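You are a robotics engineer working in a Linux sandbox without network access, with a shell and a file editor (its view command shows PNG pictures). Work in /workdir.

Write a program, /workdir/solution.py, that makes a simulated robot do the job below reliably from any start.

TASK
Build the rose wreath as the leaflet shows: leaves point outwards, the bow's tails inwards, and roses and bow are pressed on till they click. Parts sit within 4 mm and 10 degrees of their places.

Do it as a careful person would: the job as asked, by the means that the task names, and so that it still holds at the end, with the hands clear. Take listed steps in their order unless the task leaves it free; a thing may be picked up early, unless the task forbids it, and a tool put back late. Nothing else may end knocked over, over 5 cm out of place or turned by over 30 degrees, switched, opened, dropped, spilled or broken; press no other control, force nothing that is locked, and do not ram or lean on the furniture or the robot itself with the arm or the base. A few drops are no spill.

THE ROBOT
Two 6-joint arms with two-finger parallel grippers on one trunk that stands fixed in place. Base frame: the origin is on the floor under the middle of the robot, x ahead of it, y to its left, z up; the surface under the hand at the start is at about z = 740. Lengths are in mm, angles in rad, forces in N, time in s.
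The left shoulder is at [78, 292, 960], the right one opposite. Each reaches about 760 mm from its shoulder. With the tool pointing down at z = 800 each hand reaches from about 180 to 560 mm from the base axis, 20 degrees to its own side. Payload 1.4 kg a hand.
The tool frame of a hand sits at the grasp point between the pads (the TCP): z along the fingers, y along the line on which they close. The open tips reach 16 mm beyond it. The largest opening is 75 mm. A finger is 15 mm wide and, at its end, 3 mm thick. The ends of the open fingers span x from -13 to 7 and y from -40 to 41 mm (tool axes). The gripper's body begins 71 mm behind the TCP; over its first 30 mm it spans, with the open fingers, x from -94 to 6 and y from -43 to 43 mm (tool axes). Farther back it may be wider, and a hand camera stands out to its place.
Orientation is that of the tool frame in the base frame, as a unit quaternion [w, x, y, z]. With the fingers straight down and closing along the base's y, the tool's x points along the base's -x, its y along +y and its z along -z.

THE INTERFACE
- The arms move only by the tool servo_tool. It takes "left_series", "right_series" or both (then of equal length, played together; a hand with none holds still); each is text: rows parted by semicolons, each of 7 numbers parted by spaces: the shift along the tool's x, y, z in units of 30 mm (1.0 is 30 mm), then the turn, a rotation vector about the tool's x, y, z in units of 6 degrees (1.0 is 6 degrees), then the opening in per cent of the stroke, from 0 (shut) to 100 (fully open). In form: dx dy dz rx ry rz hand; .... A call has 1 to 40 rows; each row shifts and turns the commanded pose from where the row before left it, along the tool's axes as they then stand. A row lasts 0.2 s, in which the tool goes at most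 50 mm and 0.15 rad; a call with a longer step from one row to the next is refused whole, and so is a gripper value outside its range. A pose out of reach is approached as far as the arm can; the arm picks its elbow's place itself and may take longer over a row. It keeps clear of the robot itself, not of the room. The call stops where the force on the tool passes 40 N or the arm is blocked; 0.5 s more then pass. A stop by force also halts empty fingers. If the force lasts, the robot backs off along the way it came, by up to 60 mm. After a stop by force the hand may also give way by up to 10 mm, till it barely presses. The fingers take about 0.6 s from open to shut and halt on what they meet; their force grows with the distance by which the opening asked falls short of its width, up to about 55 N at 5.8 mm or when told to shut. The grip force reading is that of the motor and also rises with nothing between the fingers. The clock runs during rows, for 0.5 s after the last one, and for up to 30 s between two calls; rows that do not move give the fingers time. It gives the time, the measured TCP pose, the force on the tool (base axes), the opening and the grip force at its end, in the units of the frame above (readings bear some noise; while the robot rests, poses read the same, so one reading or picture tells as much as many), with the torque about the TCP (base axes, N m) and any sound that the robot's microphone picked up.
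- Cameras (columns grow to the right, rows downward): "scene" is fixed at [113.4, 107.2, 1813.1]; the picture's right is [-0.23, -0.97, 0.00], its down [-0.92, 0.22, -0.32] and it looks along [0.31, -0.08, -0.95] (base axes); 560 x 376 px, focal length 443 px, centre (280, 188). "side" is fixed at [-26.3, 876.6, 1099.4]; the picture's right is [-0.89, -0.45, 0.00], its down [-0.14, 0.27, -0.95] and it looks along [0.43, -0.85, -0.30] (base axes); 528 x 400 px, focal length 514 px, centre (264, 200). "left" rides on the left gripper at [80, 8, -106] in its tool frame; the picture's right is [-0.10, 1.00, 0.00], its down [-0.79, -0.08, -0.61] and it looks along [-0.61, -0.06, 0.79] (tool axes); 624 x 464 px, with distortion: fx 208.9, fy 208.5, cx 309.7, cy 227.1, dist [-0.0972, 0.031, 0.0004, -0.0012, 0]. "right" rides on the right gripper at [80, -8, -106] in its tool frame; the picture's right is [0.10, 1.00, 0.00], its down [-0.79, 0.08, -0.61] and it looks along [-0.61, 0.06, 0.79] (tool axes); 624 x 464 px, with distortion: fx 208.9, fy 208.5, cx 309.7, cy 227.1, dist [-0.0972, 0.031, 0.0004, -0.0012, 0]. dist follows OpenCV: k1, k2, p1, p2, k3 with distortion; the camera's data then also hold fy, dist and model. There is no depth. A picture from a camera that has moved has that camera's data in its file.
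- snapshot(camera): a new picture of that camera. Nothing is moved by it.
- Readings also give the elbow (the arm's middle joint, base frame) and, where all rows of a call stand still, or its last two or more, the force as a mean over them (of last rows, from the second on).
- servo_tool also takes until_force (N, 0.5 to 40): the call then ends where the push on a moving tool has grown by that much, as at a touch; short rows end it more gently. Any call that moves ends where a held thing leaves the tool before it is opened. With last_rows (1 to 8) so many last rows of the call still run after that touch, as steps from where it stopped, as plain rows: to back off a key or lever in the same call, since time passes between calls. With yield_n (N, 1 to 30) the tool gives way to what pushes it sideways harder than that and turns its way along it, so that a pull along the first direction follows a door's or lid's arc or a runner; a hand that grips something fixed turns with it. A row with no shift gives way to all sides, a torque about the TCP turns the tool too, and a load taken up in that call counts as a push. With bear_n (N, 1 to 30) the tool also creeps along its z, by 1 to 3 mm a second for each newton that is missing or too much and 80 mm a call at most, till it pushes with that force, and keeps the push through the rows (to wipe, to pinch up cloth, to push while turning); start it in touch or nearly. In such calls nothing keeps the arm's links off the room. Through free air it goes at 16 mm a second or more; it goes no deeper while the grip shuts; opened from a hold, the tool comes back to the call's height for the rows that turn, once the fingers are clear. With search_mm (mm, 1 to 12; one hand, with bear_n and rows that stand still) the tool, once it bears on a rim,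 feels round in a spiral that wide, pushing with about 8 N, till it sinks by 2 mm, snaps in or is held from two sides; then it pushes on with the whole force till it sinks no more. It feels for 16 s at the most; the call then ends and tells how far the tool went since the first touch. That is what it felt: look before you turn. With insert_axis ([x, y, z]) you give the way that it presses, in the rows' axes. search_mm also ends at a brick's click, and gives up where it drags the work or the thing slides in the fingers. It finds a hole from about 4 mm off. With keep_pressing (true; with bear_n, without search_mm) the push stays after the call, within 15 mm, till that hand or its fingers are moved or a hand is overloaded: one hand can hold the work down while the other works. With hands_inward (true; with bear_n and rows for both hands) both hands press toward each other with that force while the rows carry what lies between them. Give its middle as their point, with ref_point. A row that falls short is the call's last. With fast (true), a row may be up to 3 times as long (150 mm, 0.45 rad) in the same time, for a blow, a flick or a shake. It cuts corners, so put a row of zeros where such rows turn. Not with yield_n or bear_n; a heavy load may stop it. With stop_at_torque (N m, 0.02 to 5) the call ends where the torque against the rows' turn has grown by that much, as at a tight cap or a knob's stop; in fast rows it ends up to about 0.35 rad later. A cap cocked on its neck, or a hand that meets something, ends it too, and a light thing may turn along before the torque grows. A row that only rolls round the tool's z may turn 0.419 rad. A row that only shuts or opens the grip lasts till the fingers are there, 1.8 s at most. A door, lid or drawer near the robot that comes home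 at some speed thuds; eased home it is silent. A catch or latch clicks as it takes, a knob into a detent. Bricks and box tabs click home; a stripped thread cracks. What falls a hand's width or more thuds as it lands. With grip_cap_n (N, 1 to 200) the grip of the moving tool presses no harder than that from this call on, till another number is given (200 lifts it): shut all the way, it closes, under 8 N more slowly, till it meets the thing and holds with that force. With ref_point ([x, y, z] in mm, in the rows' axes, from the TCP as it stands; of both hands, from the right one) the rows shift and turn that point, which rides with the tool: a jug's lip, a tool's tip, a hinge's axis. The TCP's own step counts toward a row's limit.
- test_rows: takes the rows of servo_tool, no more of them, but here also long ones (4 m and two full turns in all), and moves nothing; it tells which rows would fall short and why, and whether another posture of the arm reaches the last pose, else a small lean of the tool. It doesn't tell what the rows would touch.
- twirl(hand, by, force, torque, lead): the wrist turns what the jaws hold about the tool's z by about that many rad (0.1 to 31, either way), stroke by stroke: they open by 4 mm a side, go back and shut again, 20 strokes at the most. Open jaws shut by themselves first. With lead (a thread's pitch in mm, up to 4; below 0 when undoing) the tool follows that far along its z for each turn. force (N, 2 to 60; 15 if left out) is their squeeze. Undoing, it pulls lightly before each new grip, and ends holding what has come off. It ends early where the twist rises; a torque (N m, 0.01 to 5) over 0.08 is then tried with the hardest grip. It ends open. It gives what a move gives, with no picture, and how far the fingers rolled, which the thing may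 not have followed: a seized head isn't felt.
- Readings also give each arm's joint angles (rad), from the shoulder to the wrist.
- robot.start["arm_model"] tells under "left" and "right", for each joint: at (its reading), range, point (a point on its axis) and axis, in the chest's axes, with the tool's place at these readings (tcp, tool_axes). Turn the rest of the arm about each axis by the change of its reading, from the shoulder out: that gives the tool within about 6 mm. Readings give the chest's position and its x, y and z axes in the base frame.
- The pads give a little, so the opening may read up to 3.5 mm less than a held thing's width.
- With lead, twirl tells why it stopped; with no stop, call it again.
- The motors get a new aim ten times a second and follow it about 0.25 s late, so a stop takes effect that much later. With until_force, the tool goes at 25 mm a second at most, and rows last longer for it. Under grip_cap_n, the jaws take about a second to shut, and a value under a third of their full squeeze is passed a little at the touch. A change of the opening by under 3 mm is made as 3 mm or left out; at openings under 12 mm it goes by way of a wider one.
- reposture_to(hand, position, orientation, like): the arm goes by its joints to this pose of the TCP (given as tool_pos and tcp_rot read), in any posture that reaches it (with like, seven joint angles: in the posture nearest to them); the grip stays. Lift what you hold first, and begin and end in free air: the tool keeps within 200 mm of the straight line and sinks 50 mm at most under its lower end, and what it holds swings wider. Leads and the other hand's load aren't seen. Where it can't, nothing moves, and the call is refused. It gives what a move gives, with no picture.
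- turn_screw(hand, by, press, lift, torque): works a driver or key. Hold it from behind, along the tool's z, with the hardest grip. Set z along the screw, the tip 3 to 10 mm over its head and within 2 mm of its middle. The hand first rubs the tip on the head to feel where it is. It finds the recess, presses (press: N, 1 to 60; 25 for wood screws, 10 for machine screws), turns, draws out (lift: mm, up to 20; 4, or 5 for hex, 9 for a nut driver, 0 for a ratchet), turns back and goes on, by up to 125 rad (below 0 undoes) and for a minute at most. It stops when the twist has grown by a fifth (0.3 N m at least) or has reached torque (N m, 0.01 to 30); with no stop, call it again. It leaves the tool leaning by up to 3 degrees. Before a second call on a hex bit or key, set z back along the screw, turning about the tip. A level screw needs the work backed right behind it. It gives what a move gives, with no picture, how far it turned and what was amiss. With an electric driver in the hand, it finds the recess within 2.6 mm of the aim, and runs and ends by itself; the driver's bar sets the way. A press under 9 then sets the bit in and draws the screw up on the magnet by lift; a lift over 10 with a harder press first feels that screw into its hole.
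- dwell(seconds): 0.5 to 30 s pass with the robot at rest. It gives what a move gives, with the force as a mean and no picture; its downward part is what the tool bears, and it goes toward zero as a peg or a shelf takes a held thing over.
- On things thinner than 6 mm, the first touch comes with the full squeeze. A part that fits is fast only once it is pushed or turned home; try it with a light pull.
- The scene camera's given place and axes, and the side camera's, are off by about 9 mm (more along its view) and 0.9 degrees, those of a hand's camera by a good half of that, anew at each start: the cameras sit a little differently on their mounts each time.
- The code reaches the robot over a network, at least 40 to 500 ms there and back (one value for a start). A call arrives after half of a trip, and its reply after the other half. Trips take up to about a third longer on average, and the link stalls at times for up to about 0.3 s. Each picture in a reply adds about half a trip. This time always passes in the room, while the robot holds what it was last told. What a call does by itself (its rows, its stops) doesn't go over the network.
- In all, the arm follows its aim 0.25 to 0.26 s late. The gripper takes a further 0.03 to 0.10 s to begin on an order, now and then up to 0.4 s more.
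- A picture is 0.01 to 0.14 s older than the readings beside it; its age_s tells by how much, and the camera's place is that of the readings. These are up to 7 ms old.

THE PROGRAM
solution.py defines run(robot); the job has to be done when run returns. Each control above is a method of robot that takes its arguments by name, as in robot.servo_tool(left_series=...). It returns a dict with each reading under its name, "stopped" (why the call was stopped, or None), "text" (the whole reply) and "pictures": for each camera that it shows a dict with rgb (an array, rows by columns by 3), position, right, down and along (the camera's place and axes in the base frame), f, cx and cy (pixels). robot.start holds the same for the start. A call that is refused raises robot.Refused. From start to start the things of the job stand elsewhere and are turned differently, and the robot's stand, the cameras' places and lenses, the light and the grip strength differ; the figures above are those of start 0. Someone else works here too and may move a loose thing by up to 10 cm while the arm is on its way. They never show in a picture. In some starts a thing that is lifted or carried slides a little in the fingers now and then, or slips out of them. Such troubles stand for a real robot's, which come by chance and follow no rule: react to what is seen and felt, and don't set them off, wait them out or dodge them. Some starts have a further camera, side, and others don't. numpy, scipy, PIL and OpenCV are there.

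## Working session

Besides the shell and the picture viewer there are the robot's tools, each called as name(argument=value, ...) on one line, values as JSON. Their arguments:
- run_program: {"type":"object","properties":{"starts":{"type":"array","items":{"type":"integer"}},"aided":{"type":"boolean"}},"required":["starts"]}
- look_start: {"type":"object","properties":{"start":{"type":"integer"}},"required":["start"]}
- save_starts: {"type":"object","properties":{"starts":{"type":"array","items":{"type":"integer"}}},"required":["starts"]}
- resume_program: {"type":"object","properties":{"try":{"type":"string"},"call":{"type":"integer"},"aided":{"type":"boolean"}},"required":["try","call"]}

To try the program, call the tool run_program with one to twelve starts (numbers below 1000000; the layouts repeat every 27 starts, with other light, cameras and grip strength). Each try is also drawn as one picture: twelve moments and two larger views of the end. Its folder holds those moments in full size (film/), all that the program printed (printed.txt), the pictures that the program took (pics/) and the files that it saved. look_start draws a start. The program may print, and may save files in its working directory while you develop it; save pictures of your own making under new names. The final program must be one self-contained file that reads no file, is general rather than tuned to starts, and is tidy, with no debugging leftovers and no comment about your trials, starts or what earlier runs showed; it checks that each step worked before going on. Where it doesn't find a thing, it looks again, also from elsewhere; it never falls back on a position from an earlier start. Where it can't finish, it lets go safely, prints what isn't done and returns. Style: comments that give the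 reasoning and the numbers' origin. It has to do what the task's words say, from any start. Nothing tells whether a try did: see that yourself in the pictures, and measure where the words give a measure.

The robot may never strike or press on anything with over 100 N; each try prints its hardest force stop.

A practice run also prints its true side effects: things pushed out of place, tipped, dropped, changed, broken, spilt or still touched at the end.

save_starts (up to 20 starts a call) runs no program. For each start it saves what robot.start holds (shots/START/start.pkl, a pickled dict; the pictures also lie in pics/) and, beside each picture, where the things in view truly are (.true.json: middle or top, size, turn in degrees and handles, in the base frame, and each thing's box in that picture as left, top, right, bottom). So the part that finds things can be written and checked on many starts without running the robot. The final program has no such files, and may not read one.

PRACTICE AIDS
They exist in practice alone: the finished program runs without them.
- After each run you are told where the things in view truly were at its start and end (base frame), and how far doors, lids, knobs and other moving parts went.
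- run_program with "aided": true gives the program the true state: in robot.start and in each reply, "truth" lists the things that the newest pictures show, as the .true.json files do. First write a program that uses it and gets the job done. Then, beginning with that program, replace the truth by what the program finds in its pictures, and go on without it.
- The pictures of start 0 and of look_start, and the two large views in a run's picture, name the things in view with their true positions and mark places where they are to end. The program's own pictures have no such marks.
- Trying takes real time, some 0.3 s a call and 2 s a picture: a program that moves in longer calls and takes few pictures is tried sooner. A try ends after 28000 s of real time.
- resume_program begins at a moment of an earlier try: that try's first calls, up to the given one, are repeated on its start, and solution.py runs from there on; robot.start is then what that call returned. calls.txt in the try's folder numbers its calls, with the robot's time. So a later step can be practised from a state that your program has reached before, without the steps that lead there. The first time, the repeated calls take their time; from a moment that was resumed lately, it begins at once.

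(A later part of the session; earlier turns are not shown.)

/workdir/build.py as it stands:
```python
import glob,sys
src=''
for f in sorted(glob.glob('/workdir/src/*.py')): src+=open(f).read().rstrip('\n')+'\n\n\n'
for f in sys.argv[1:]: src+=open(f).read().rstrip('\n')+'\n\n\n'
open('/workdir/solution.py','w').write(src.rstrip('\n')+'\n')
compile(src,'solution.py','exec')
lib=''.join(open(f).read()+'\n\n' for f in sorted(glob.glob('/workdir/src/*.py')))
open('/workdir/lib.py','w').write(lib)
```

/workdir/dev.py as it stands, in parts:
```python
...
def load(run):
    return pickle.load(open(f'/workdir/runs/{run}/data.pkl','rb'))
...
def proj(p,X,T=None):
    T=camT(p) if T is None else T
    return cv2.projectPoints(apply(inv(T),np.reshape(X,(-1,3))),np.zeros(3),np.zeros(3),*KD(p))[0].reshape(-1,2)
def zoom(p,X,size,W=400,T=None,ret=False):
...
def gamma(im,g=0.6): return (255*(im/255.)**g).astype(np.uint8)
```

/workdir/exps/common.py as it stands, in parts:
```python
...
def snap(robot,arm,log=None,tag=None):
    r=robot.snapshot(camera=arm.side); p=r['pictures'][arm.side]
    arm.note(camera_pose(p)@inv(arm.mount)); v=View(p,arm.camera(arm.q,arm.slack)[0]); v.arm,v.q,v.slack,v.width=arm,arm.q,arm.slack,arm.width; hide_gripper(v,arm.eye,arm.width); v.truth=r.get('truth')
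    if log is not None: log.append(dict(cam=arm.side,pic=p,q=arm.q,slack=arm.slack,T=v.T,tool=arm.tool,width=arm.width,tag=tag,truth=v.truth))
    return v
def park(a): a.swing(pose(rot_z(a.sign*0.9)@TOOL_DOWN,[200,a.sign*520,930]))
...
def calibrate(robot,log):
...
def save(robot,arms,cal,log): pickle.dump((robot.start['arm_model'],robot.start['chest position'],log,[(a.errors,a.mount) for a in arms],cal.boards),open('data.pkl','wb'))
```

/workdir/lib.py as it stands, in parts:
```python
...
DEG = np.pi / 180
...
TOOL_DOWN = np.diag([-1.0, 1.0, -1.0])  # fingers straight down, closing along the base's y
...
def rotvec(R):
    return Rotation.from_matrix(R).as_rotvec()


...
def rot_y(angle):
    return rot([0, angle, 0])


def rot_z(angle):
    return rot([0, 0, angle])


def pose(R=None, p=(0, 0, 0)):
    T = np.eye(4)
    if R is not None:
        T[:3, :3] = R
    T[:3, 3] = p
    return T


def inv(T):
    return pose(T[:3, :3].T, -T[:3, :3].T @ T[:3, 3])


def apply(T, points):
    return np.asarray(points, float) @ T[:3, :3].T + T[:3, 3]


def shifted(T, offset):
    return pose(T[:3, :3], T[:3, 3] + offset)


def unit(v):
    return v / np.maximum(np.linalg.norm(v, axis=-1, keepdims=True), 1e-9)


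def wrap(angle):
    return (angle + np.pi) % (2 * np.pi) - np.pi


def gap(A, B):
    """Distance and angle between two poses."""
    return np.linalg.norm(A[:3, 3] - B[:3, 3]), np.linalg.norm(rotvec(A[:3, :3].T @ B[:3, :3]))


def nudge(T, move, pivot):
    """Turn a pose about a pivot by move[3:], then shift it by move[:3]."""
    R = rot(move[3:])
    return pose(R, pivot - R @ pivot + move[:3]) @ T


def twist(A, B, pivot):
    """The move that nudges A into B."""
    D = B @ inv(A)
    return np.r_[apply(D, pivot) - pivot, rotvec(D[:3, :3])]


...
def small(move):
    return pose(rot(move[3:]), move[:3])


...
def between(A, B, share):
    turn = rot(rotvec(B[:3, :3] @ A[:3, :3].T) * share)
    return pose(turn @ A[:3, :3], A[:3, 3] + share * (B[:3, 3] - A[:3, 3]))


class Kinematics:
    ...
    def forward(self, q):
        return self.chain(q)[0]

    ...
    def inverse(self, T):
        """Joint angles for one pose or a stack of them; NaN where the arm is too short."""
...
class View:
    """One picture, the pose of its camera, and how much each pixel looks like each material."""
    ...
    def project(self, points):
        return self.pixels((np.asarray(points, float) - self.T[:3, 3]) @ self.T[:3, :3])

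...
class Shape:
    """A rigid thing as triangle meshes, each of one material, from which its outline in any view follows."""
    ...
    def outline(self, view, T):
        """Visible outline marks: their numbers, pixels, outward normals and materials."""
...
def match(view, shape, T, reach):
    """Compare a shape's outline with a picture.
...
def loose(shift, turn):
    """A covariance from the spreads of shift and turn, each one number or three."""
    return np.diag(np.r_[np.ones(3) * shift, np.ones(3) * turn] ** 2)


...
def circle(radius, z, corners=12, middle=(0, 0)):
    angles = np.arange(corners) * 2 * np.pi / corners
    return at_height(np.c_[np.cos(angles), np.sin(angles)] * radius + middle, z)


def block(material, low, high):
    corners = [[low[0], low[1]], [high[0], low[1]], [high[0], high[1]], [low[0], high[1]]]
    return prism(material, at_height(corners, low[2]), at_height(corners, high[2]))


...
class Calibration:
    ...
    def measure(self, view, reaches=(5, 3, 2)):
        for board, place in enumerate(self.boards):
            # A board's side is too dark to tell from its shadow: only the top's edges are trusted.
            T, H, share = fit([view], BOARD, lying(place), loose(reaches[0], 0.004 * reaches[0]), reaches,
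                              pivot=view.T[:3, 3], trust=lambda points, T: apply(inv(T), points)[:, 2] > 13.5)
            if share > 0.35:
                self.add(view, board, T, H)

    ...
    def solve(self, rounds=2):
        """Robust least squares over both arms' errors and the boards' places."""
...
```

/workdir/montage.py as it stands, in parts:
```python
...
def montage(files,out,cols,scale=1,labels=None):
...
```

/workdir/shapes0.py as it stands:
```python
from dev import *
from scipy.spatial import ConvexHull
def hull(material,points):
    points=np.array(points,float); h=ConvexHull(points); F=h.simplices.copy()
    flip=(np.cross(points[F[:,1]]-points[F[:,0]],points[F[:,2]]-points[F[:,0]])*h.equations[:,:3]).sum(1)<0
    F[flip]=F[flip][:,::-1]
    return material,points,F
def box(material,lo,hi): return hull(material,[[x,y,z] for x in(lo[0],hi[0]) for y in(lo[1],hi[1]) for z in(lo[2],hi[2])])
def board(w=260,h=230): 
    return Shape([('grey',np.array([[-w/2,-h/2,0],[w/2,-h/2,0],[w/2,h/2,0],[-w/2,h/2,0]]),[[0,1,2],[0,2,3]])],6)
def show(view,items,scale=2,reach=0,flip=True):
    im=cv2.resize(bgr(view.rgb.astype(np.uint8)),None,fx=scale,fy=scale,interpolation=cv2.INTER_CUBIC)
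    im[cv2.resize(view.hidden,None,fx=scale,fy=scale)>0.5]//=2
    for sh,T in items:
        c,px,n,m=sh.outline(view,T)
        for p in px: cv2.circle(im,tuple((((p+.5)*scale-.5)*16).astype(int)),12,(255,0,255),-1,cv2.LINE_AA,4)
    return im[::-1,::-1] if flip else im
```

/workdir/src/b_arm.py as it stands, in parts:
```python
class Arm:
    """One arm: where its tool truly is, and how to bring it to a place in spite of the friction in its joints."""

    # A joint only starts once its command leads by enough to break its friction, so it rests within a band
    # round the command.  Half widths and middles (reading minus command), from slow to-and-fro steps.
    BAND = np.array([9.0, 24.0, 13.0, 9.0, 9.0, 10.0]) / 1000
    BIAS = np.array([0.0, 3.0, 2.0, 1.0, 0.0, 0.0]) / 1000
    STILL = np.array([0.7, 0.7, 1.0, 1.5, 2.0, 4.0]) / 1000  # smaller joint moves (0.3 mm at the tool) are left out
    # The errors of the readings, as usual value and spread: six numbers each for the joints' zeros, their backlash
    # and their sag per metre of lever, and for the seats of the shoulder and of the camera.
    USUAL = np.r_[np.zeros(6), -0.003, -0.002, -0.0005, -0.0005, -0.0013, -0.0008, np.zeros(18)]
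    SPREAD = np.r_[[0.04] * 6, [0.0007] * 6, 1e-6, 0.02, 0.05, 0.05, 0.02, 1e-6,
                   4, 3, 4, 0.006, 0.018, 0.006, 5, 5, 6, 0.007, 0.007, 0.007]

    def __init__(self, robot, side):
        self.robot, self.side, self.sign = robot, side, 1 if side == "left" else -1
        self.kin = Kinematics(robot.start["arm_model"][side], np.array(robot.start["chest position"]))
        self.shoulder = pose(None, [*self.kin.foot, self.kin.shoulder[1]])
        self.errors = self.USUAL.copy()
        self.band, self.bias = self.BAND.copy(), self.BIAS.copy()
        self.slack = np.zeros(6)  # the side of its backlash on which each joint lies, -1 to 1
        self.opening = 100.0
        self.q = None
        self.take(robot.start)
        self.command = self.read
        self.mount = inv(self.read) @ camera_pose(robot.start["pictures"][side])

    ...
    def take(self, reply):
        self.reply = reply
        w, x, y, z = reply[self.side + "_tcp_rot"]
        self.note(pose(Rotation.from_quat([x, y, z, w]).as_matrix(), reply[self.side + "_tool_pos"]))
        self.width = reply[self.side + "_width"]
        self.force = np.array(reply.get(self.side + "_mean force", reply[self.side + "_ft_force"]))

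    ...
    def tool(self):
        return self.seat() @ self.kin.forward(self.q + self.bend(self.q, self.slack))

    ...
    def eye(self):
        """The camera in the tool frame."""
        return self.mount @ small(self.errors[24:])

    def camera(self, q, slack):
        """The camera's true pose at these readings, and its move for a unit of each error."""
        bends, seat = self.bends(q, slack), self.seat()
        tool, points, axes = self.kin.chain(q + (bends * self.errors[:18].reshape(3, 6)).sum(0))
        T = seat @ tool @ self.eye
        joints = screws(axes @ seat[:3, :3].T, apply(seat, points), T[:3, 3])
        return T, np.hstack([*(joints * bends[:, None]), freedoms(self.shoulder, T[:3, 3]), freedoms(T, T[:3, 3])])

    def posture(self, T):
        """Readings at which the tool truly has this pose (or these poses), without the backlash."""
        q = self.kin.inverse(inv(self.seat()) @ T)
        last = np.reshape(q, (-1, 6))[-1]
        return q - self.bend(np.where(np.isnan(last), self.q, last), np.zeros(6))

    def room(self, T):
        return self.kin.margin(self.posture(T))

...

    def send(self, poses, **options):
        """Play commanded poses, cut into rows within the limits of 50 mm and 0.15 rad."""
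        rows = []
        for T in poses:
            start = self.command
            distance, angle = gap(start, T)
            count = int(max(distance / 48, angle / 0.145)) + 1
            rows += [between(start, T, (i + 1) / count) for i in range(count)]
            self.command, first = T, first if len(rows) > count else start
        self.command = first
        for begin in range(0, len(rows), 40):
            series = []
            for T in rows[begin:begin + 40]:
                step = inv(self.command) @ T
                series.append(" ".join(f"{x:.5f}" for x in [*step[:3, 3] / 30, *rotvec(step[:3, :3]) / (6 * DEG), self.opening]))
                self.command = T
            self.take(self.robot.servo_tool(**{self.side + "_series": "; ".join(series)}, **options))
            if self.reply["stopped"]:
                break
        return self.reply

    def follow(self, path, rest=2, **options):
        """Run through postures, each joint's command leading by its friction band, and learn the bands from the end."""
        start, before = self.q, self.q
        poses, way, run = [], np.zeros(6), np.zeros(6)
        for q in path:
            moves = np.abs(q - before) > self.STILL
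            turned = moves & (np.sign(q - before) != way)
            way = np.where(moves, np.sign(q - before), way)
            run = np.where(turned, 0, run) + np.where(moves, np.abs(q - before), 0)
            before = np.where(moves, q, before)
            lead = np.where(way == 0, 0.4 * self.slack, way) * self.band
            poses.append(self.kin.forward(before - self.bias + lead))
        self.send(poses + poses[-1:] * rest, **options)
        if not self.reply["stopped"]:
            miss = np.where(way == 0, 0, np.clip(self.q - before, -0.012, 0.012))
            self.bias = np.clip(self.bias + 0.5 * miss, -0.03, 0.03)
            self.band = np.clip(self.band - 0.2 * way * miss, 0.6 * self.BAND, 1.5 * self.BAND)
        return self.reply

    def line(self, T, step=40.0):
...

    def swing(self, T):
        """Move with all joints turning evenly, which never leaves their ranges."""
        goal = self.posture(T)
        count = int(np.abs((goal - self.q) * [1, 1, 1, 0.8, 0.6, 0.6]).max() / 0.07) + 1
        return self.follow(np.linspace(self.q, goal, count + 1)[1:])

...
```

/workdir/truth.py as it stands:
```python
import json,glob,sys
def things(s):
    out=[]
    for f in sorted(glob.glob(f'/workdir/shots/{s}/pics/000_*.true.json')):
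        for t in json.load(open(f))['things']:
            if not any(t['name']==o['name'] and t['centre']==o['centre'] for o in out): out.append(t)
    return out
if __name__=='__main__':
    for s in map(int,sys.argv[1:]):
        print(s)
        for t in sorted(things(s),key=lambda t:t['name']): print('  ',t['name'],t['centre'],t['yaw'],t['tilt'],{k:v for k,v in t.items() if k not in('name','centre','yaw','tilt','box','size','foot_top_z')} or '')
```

View /workdir/tmp/a.png

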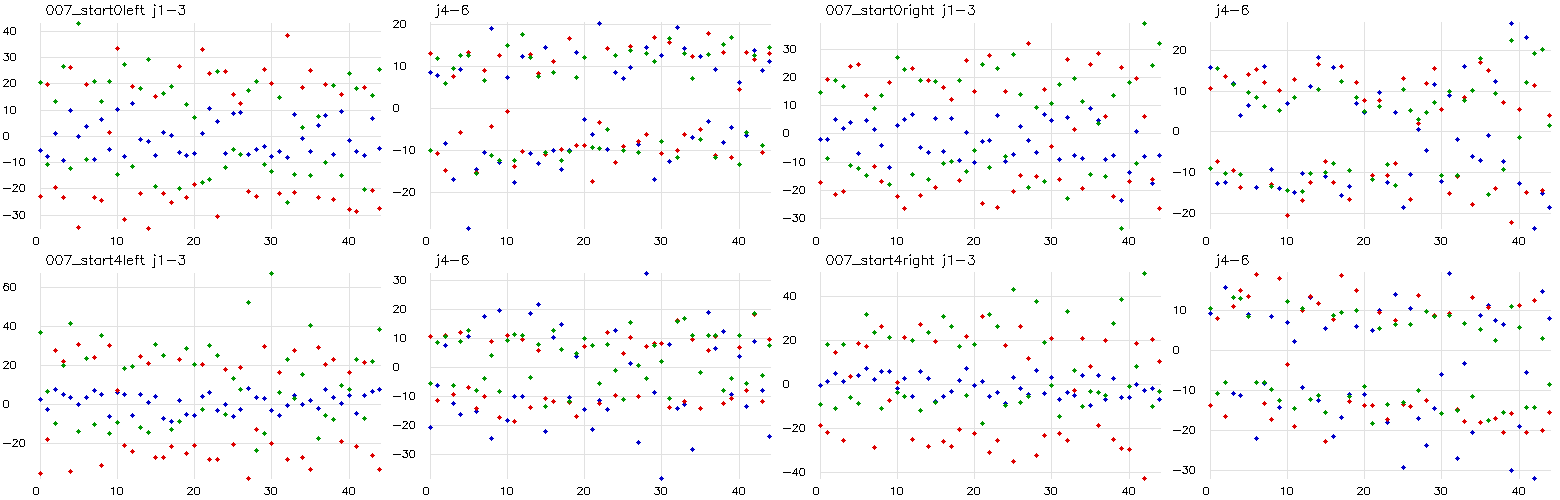

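```bash
cd /workdir && cat > views.py <<'E'
from shapes0 import *
def dataset(runs=('007_start0','007_start4','007_start21')):
    "list of (run, side, pic, camera pose, truth list)"
    p,cams,objs=pickle.load(open('/workdir/tmp/ba.pkl','rb')); out=[]
    for run in runs:
        m,ch,L=load(run)
        for i,l in enumerate(L):
            if i and not(run=='007_start21' and l['cam']=='left'): out.append((run,l['cam'],l['pic'],cams[run,i][0],l['truth']))
    return out
def close_views(D,name,test=lambda t:True,far=230):
    out=[]
    for run,side,pic,T,truth in D:
        for t in truth:
            if name in t['name'] and test(t):
                c=np.array(t['centre']); loc=apply(inv(T),c); u=proj(pic,c,T)[0]
                if 0<loc[2] and np.linalg.norm(loc)<far and 40<u[0]<580 and 30<u[1]<175:
                    e=unit(T[:3,3]-c); out.append(dict(run=run,pic=pic,T=T,t=t,d=np.linalg.norm(loc),el=np.arcsin(e[2])/DEG,az=wrap(np.arctan2(e[1],e[0])-t['yaw']*DEG)/DEG))
    return out
E
cat > tmp/v4.py <<'E'
import sys; sys.path.insert(0,'/workdir')
from views import *
D=dataset(); ims=[]
for test in(lambda t:t['tilt']==3,lambda t:t['tilt']==34):
    V=close_views(D,'leaf',test,260); V.sort(key=lambda v:v['d']+2.5*v['el']); V=sorted(V[:10],key=lambda v:v['az'])
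    for v in V:
        im=gamma(zoom(v['pic'],np.array(v['t']['centre'])+[0,0,8],75,310,v['T']),.6); cv2.putText(im,'T%d az%d el%d d%d'%(v['t']['tilt'],v['az'],v['el'],v['d']),(3,14),0,.5,(255,0,0)); ims.append(im)
montage(ims,'tmp/a.png',5)
E
python3 tmp/v4.py
```

```text
(no output)
```

View /workdir/tmp/a.png

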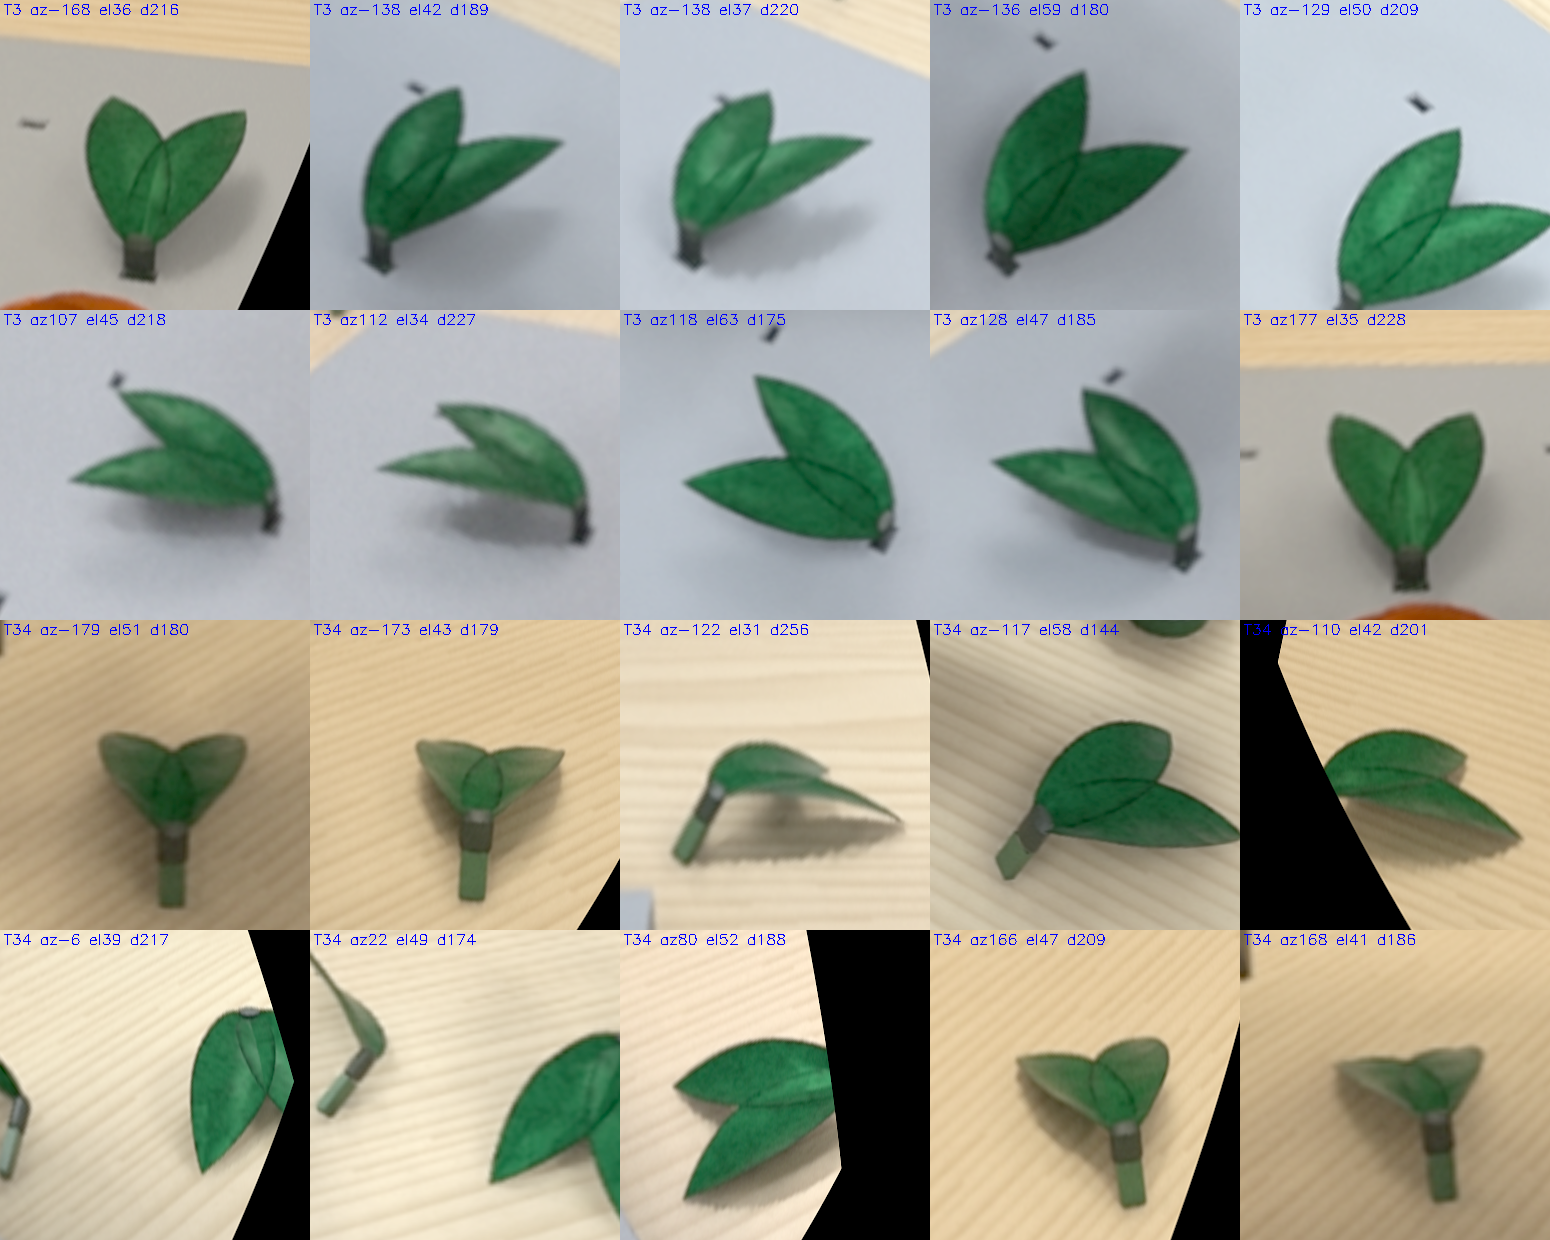

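```bash
cd /workdir && export OMP_NUM_THREADS=1 && cat > shapefit.py <<'E'
from views import *
def crop_view(pic,T,X,half=70):
    "small View round the projected point (saves memory)"
    full=View(pic,T); cv2.fillPoly(full.hidden,[np.array([[232,195],[385,195],[480,290],[430,464],[200,464],[140,290]])],1)
    u=full.project(X).round().astype(int); lo=np.maximum(u-half,0); hi=u+half; s=np.s_[lo[1]:hi[1],lo[0]:hi[0]]
    for n in('rgb','hidden','red','blue','light'): setattr(full,n,getattr(full,n)[s].copy())
    full.centre=full.centre-lo; full.size=np.array(full.rgb.shape[1::-1]); full.pic=pic; return full
def shapefit(make,P,obs,objs,reaches,free_after=2,spacing=1.0,cam=0.35):
    "P: name->(value,sigma); obs: list of (view,key); objs: key->dict(T,S,prior(optional fn))"
    names=list(P); p={n:P[n][0] for n in names}; n=len(names); oi={k:n+6*i for i,k in enumerate(objs)}; ci=n+6*len(objs); N=ci+3*len(obs)
    for o in objs.values(): o['T0']=o['T'].copy()
    for v,k in obs: v.T0=v.T.copy()
    for it,reach in enumerate(reaches):
        sh=Shape(make(p),spacing); a,b,s=sh.abs
        D=np.array([(lambda V:V[a]*(1-s[:,None])+V[b]*s[:,None])((np.vstack([x[1] for x in make({**p,m:p[m]+1e-4})])-sh.vertices)/1e-4) for m in names]).transpose(1,2,0)
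        H=np.zeros((N,N)); g=np.zeros(N); sd=np.array([P[m][1] for m in names])*(0.1 if it<free_after else 1); H[:n,:n]=np.diag(sd**-2.); g[:n]=np.array([P[m][0]-p[m] for m in names])/sd**2; res=[]
        for k,o in objs.items():
            i=oi[k]+np.arange(6); W=np.linalg.inv(o['S']); H[np.ix_(i,i)]+=W; g[i]+=W@twist(o['T'],o['T0'],o['T'][:3,3])
        for j,(v,k) in enumerate(obs):
            T=objs[k]['T']; c=ci+3*j+np.arange(3); H[c,c]+=cam**-2; g[c]+=(v.T0-v.T)[:3,3]/cam**2
            X,G,r,cl,ln,fr=match(v,sh,T,reach)
            if len(X)<5: continue
            w=0.1*cl*ln/((reach/4)**2+r**2); J=np.c_[np.einsum('ni,nik->nk',G@T[:3,:3],D[sh.chosen]),G,np.cross(X-T[:3,3],G),-G]; i=np.r_[np.arange(n),oi[k]+np.arange(6),c]
            H[np.ix_(i,i)]+=J.T@(J*w[:,None]); g[i]+=J.T@(w*r); res+=list(r[w>0])
        d=np.linalg.solve(H,g)
        for i,m in enumerate(names): p[m]+=d[i]
        for k,o in objs.items(): o['T']=nudge(o['T'],d[oi[k]:oi[k]+6],o['T'][:3,3])
        for j,(v,k) in enumerate(obs): v.T=shifted(v.T,d[ci+3*j:ci+3*j+3])
    sd=np.sqrt(np.diag(np.linalg.inv(H)))
    print('res',np.median(np.abs(res)).round(3),len(res),' '.join('%s=%.2f(%.2f)'%(m,p[m],sd[i]) for i,m in enumerate(names)))
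    return p,Shape(make(p),spacing)
def overlay(v,items,X,size,W=310):
    im,f=zoom(v.pic,X,size,W,v.T,True); im=gamma(im,.6)
    for sh,T in items:
        c=sh.outline(v,T)[0]
        if len(c):
            for u in f(apply(T,sh.marks[c])): cv2.circle(im,tuple((u*16).astype(int)),10,(255,0,255),-1,cv2.LINE_AA,4)
    return im
E
cat > fit_leaf.py <<'E'
from shapefit import *
P=dict(tw=(3,.5),tt=(1.3,.5),tl=(12,2),cw=(3.7,.5),ct=(1.7,.5),ch=(10,2),x0=(0,1),y0=(0,1),z0=(9,2),phi=(.42,.1),L=(47,4),h1=(24,10),h2=(-15,10),h3=(0,10),W=(9.5,2),pw=(.85,.2),qw=(.9,.3),fold=(0,.4),fold2=(0,.3),r0=(0,.3),r1=(0,.3),bend=(0,2))
def make(p):
    out=[block('green',[-p['tt'],-p['tw'],-p['tl']],[p['tt'],p['tw'],0]),block('black',[-p['ct'],-p['cw'],0],[p['ct'],p['cw'],p['ch']])]
    s=np.array([0,.08,.2,.34,.5,.66,.8,.92,1])
    w=p['W']*np.maximum(np.sin(np.pi*s**p['pw']),0)**p['qw']+np.where(s==0,1.5,.15); z=p['z0']+p['h1']*s+p['h2']*s*s+p['h3']*s*(1-s)*(1-2*s)
    for side in(1,-1):
        rows=[np.c_[p['L']*s,k*w+p['bend']*4*s*(1-s),z+abs(k)*w*(p['fold']+p['fold2']*(s-.5))+k*w*(p['r0']+p['r1']*(s-.5))] for k in(-1,0,1)]
        pts=(np.stack(rows,1).reshape(-1,3)@rot_z(p['phi']).T+[p['x0'],p['y0'],0])*[1,side,1]
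        F=[f for i in range(len(s)-1) for j in(0,1) for a in[3*i+j] for f in([a,a+3,a+4],[a,a+4,a+1])]
        out.append(('green',pts,np.array(F)[:,::side]))
    return out
if __name__=='__main__':
    D=dataset(); V=close_views(D,'leaf',lambda t:t['tilt'] in(3,34),240); objs={}; obs=[]
    for v in V:
        t=v['t']; k=(v['run'],tuple(t['centre'])); R=rot_z(t['yaw']*DEG)@rot_y(t['tilt']*DEG)
        objs.setdefault(k,dict(T=pose(R,t['centre'])@pose(None,[-21.5,0,-4]),S=loose([2,2,.7],[.02,.02,.03]),t=t)); obs.append((crop_view(v['pic'],v['T'],t['centre']),k))
    print(len(obs),len(objs))
    p,sh=shapefit(make,P,obs,objs,(8,8,6,5,4,3,3,2,2,2,2,2))
    for k,o in objs.items(): print(o['t']['tilt'],apply(inv(o['T']),o['t']['centre']),(np.arccos(o['T'][2,2])/DEG).round(1),apply(o['T'],sh.vertices)[:,2].min().round(1),o['T'][2,3].round(1),sum(k==x for _,x in obs),end=' | ')
    print(sh.vertices.min(0),sh.vertices.max(0))
    montage([overlay(v,[(sh,objs[k]['T'])],apply(objs[k]['T'],[18,0,6]),70) for v,k in obs[::len(obs)//10][:10]],'tmp/a.png',5)
E
python3 build.py; python3 fit_leaf.py
```

```text
34 7
res 0.161 4690 tw=2.94(0.08) tt=1.31(0.27) tl=11.51(0.29) cw=3.51(0.08) ct=1.13(0.11) ch=13.45(0.42) x0=-1.32(0.24) y0=2.14(0.25) z0=7.88(0.39) phi=0.32(0.01) L=47.98(0.37) h1=27.23(5.79) h2=-16.65(5.88) h3=1.97(4.39) W=9.33(0.07) pw=0.86(0.01) qw=0.84(0.03) fold=0.10(0.17) fold2=0.01(0.25) r0=-0.01(0.01) r1=0.04(0.06) bend=-1.19(0.14)
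3 [29.51  0.87  4.91] 3.0 744.1 755.6 8 | 34 [22.81 -5.38  5.55] 34.2 739.9 750.2 4 | 34 [23.44  4.66  6.59] 33.5 739.1 749.5 5 | 3 [27.73  2.43  4.78] 2.9 744.1 755.6 7 | 34 [23.   -1.42  5.22] 34.2 740.3 750.6 6 | 3 [19.82  3.05  4.27] 3.3 744.3 755.9 3 | 34 [20.65  4.47  4.23] 34.7 740.1 750.3 1 | [ -1.79 -18.61 -11.51] [44.33 18.61 19.44]
```

View /workdir/tmp/a.png

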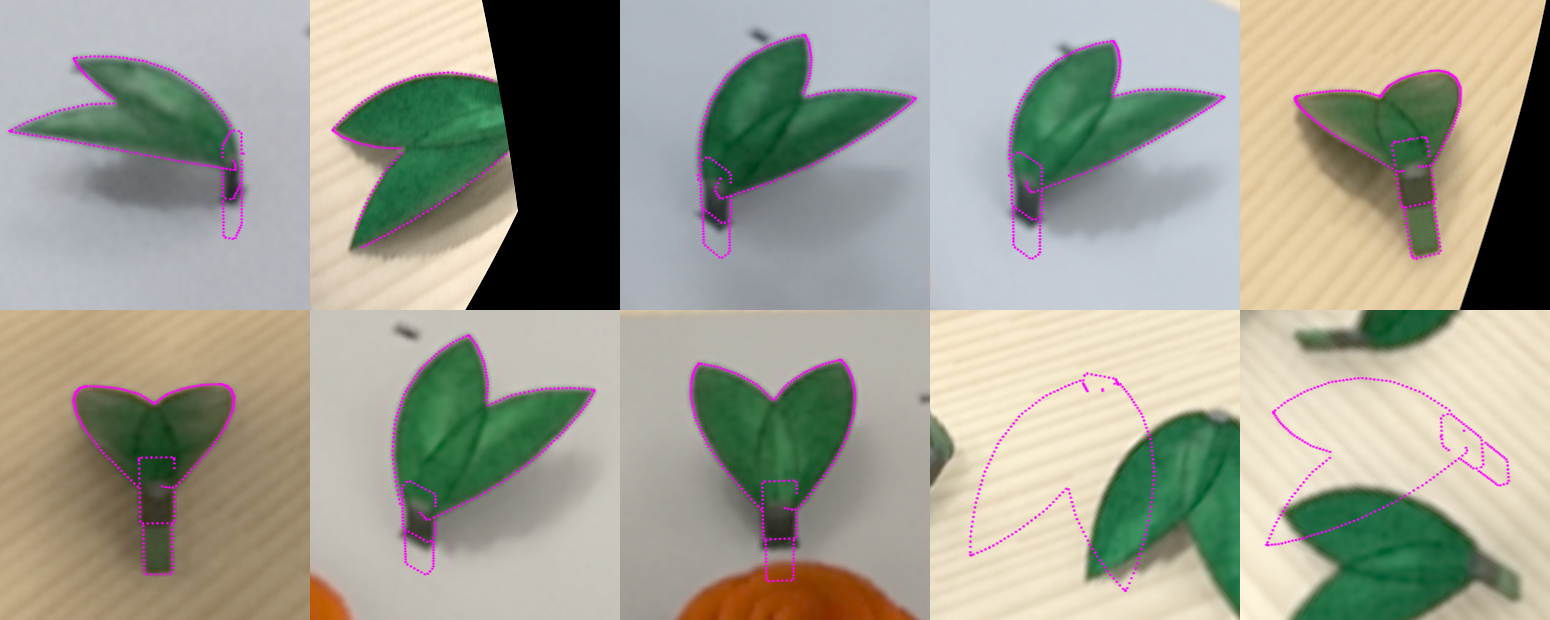

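```bash
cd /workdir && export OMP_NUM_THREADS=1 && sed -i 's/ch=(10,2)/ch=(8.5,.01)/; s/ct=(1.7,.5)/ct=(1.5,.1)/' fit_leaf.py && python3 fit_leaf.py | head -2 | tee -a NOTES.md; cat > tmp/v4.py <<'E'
import sys; sys.path.insert(0,'/workdir')
from views import *
D=dataset(); ims=[]
for name,test,size in(('rose',lambda t:t['tilt']==0,60),('rose',lambda t:t['tilt']==180,60),('bow',lambda t:t['tilt']==0,95),('bow',lambda t:t['tilt']>0,95)):
    V=close_views(D,name,test,300); V.sort(key=lambda v:v['d']+(4 if name=='rose' else 1.5)*v['el']); V=sorted(V[:5],key=lambda v:v['az'])
    for v in V:
        im=gamma(zoom(v['pic'],np.array(v['t']['centre']),size,310,v['T']),.6); cv2.putText(im,'T%d az%d el%d d%d'%(v['t']['tilt'],v['az'],v['el'],v['d']),(3,14),0,.5,(255,0,0)); ims.append(im)
montage(ims,'tmp/a.png',5)
E
python3 tmp/v4.py
```

```text
34 7
res 0.162 4672 tw=2.93(0.08) tt=1.21(0.31) tl=11.31(0.28) cw=3.43(0.08) ct=1.46(0.08) ch=8.50(0.01) x0=-1.07(0.23) y0=1.66(0.26) z0=7.49(0.39) phi=0.32(0.01) L=48.16(0.37) h1=27.25(5.77) h2=-16.24(5.87) h3=1.59(4.37) W=9.39(0.07) pw=0.85(0.01) qw=0.83(0.03) fold=0.14(0.17) fold2=-0.04(0.25) r0=-0.01(0.01) r1=0.04(0.06) bend=-1.00(0.14)
```

View /workdir/tmp/a.png

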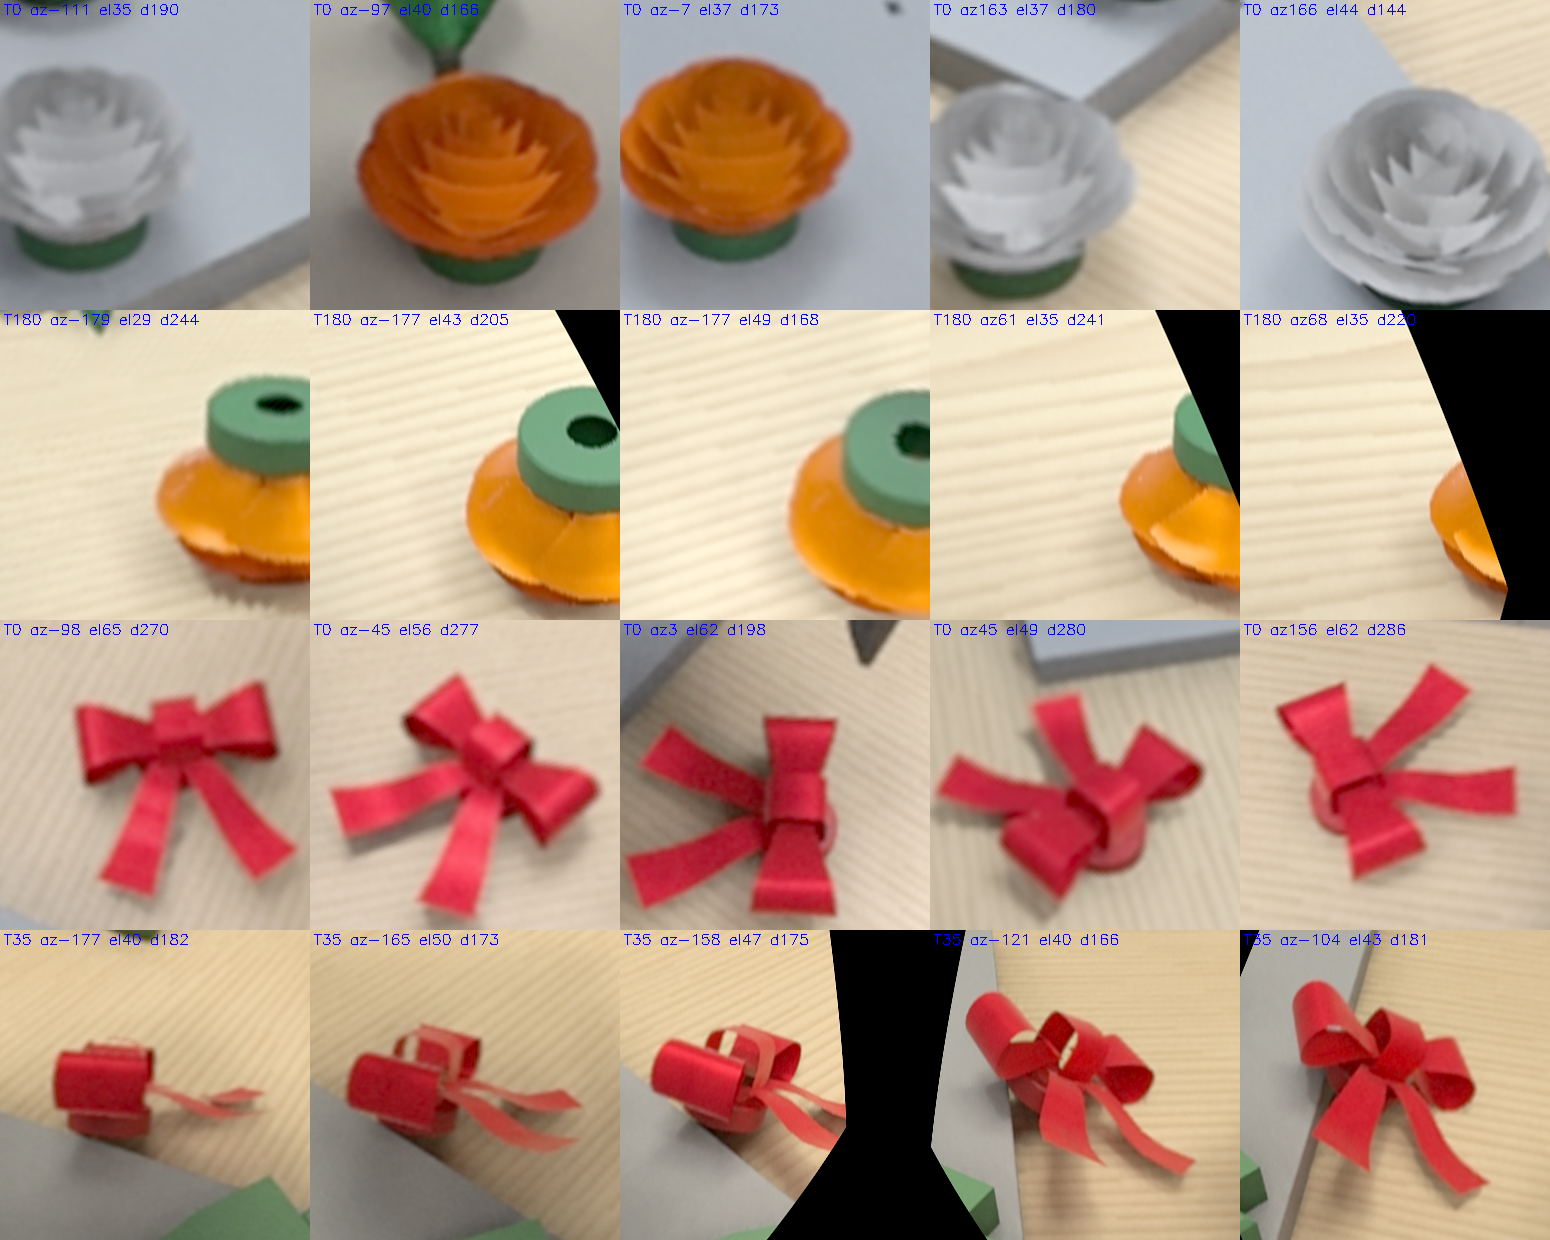

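```bash
cd /workdir && python3 - <<'E'
s=open('src/b_arm.py').read()
a=s.index('    def send(self'); b=s.index('    def swing(')
s=s[:a]+'''    def send(self, poses, **options):
        """Play commanded poses, cut into rows within the limits of 50 mm and 0.15 rad."""
        rows = [self.command]
        for T in poses:
            start = rows[-1]
            distance, angle = gap(start, T)
            count = int(max(distance / 48, angle / 0.145)) + 1
            rows += [between(start, T, (i + 1) / count) for i in range(count)]
        for begin in range(1, len(rows), 40):
            series = []
            for T in rows[begin:begin + 40]:
                step = inv(self.command) @ T
                move = np.r_[step[:3, 3].round(1), rotvec(step[:3, :3]).round(3)]  # the robot keeps no finer steps
                series.append(" ".join(f"{x:.6f}" for x in [*move[:3] / 30, *move[3:] / (6 * DEG), self.opening]))
                self.command = self.command @ small(move)
            self.take(self.robot.servo_tool(**{self.side + "_series": "; ".join(series)}, **options))
            if self.reply["stopped"]:
                break
        return self.reply

    def follow(self, path, lead=1.0, rest=2, **options):
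        """Run through postures, each joint's command leading by its friction band."""
        start = before = self.q
        held = np.clip(self.kin.inverse(self.command) - self.q + self.BIAS, -0.7 * self.BAND, 0.7 * self.BAND)
        poses, way, run = [], np.zeros(6), np.zeros(6)
        for q in path:
            moves = np.abs(q - before) > self.STILL
            turned = moves & (np.sign(q - before) != way)
            way = np.where(moves, np.sign(q - before), way)
            run = np.where(turned, 0, run) + np.where(moves, np.abs(q - before), 0)
            before = np.where(moves, q, before)
            poses.append(self.kin.forward(before - self.BIAS + np.where(way == 0, held, lead * way * self.BAND)))
        self.send(poses + poses[-1:] * rest, **options)
        if not self.reply["stopped"]:
            # The command is not reported.  A joint that has run rests at the edge of its band, which shows it.
            aim = self.kin.inverse(self.command)
            miss = self.q - self.BIAS + way * self.BAND - aim
            self.command = self.kin.forward(aim + np.where(run > 0.03, np.where(np.abs(miss) > 0.015, 0.7, 0.25) * miss, 0))
        return self.reply

    def line(self, T, step=40.0):
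        start = self.tool
        distance, angle = gap(start, T)
        count = int(max(distance / step, angle / 0.12)) + 1
        return self.posture(np.array([between(start, T, (i + 1) / count) for i in range(count)]))

    def go(self, T, within=None, step=40.0, **options):
        """Move along a straight line; with a tolerance, stop a little short and then settle."""
        if within is None or not self.near(T, 4):
            path = self.line(T, step)
            self.follow(path - self.errors[6:12] * np.sign(path[-1] - self.q), 1.0 if within is None else 0.85, **options)
        if within is not None and not self.reply["stopped"]:
            self.settle(T, within)
        return self.reply

    def near(self, T, within):
        distance, angle = gap(self.tool, T)
        return max(distance, 70 * angle) < within

    def settle(self, T, within, tries=10):
        """Nudge each joint's command till the tool is near enough; a joint that must turn back first crosses its band."""
        goal, moved = self.posture(T), np.ones(6, bool)
        for _ in range(tries):
            self.trace.append(gap(self.tool, T)[0])  #DEV
            if self.near(T, within) or self.reply["stopped"]:
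                break
            miss = goal - self.q - self.errors[6:12] * self.slack
            lead = self.kin.inverse(self.command) - self.q + self.BIAS
            way, before = np.sign(miss), self.q
            pushed = np.maximum(way * lead + np.abs(miss) * 0.8 + np.where(moved, 0, 0.12 * self.BAND), 0.6 * self.BAND + 0.6 * np.abs(miss))
            wanted = np.abs(miss) > self.STILL * within * 1.2
            lead = np.where(wanted, way * np.minimum(pushed, 1.7 * self.BAND + np.abs(miss)), np.clip(lead, -0.7 * self.BAND, 0.7 * self.BAND))
            aim = self.kin.forward(self.q - self.BIAS + lead)
            self.send([between(self.command, aim, 0.7)] + [aim] * 3)
            moved = ~wanted | (way * (self.q - before) > 0.3 * np.abs(miss))

'''+s[b:]
s=s.replace("        self.band, self.bias = self.BAND.copy(), self.BIAS.copy()\n","        self.trace = []  #DEV\n")
s=s.replace("BAND = np.array([9.0, 24.0, 13.0, 9.0, 9.0, 10.0])","BAND = np.array([7.5, 23.0, 14.0, 11.0, 11.0, 10.0])").replace("BIAS = np.array([0.0, 3.0, 2.0, 1.0, 0.0, 0.0])","BIAS = np.array([0.0, 0.0, 4.0, 0.0, 0.0, 0.0])")
open('src/b_arm.py','w').write(s)
E
cat >> exps/common.py <<'E'
HAND=np.array([[x,y,z] for x,y,z in [(7,40,16),(7,-40,16),(-5,40,16),(-5,-40,16),(-94,60,-60),(-94,-60,-60),(9,62,-62),(9,-62,-62),(95,20,-95),(95,-20,-95),(-80,30,-200),(-10,30,-200),(-80,-30,-200),(-10,-30,-200)]],float)
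def orientations(arm,target,outs,sides,rolls):
    az=np.arctan2(*(target[:2]-arm.kin.foot)[::-1]); g=np.array(np.meshgrid(outs,sides,rolls)).reshape(3,-1)
    return Rotation.from_euler('ZYXZ'[:3],np.c_[np.full(g.shape[1],az),-g[0],g[1]]).as_matrix()@Rotation.from_euler('z',g[2]).as_matrix()@TOOL_DOWN
def stack(R,p):
    T=np.zeros((len(R),4,4)); T[:,:3,:3]=R; T[:,:3,3]=p; T[:,3,3]=1; return T
def viewpoints(arm,target,distance,floor=800):
    R=orientations(arm,target,np.arange(-.5,1.1,.2),np.arange(-.9,.91,.3),np.arange(-1.9,2,.38))
    T=np.concatenate([stack(R,target-R@(arm.eye[:3,3]+distance*unit(np.array([a,b,1.])))) for a in(-.3,0) for b in(-.5,0,.5)])
    P=HAND@T[:,:3,:3].transpose(0,2,1)+T[:,None,:3,3]
    ok=(arm.room(T)>0.1)&(P[...,2].min(1)>floor)&(P[...,0].max(1)<670)&(P[...,1].min(1)>-480)&(P[...,0].min(1)>170)
    return T[ok]
def travel(arm,T,height=880):
    up=lambda T:shifted(T,[0,0,max(0,height-T[2,3])])
    if gap(arm.tool,T)[0]>60 or gap(arm.tool,T)[1]>.5:
        if arm.tool[2,3]<height-15 and arm.room(up(arm.tool))>0.02: arm.go(up(arm.tool))
        if arm.room(up(T))>0.02: arm.swing(up(T))
    return arm.go(T)
def allround(robot,arm,cal,log,target,tag,distance=170,n=8):
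    T=viewpoints(arm,target,distance); e=unit((T@arm.eye)[:,:3,3]-target); got=[]
    for k in range(n if len(T) else 0):
        d=np.min([np.linalg.norm(e-g,axis=1) for g in got],0)-.5*np.abs(e[:,2]-.65) if got else e[:,2]
        i=d.argmax(); got.append(e[i]); travel(arm,T[i]); v=snap(robot,arm,log,tag); log[-1]['target']=target; cal.measure(v); cal.solve(1)
E
cat > exps/e9.py <<'E'
def run(robot):
    log=[]; arms,cal,truth=calibrate(robot,log); rng=np.random.default_rng(0); n=len(log)
    for a in arms:
        own=[t for t in truth if (t['centre'][1]>40)==(a.sign>0)]
        want=[t for t in own if 'bow' in t['name'] or 'loop' in t['name']]+sorted([t for t in own if 'rose' in t['name']],key=lambda t:abs(t['centre'][0]-420)-300*(t['tilt']>0))[:2]+sorted([t for t in own if 'leaf' in t['name'] and t['tilt']>5],key=lambda t:abs(t['centre'][0]-420))[:1]
        for t in want: allround(robot,a,cal,log,np.array(t['centre']),t,n=9 if 'bow' in t['name'] else 5)
        for k in range(8):
            T=pose(rot_z(rng.uniform(-1,1))@TOOL_DOWN,[rng.uniform(300,400),a.sign*rng.uniform(30,150),rng.uniform(810,850)]) if k%2==0 else shifted(T,rng.normal(0,1.5,3))
            if k==0: travel(a,T)
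            a.trace=[]; a.go(T,.6); print(' '.join('%.1f'%x for x in a.trace),end=' | ')
        print(); park(a)
    cal.solve(3); print(np.percentile(cal.misses,[50,90,100]))
    for l in log[1:]: l['T']=arms[l['cam']=='right'].camera(l['q'],l['slack'])[0]
    save(robot,arms,cal,log)
E
python3 build.py exps/common.py exps/e9.py; for s in 2 5 6 7 8 9 10 11 12; do python3 truth.py $s | awk 'NR==1||(/rose|bow/&&$NF!=0)' | tr -s ' \n' ' '; echo; done
```

```text
2 satin bow [325.0, 399.0, 756.0] -9.0 5 
5 
6 satin bow [345.0, 529.0, 756.0] 70.0 2 
7 wreath rose [591.0, -346.0, 760.0] -8.0 65 
8 satin bow [228.0, 189.0, 755.0] -20.0 9 wreath rose [546.0, -209.0, 760.0] -91.0 63 wreath rose [597.0, -396.0, 756.0] 62.0 180 
9 
10 
11 satin bow [301.0, 396.0, 759.0] -59.0 30 wreath rose [584.0, -348.0, 758.0] -158.0 8 
12 satin bow [437.0, 146.0, 754.0] -50.0 9 wreath rose [730.0, -249.0, 756.0] -156.0 180 
```

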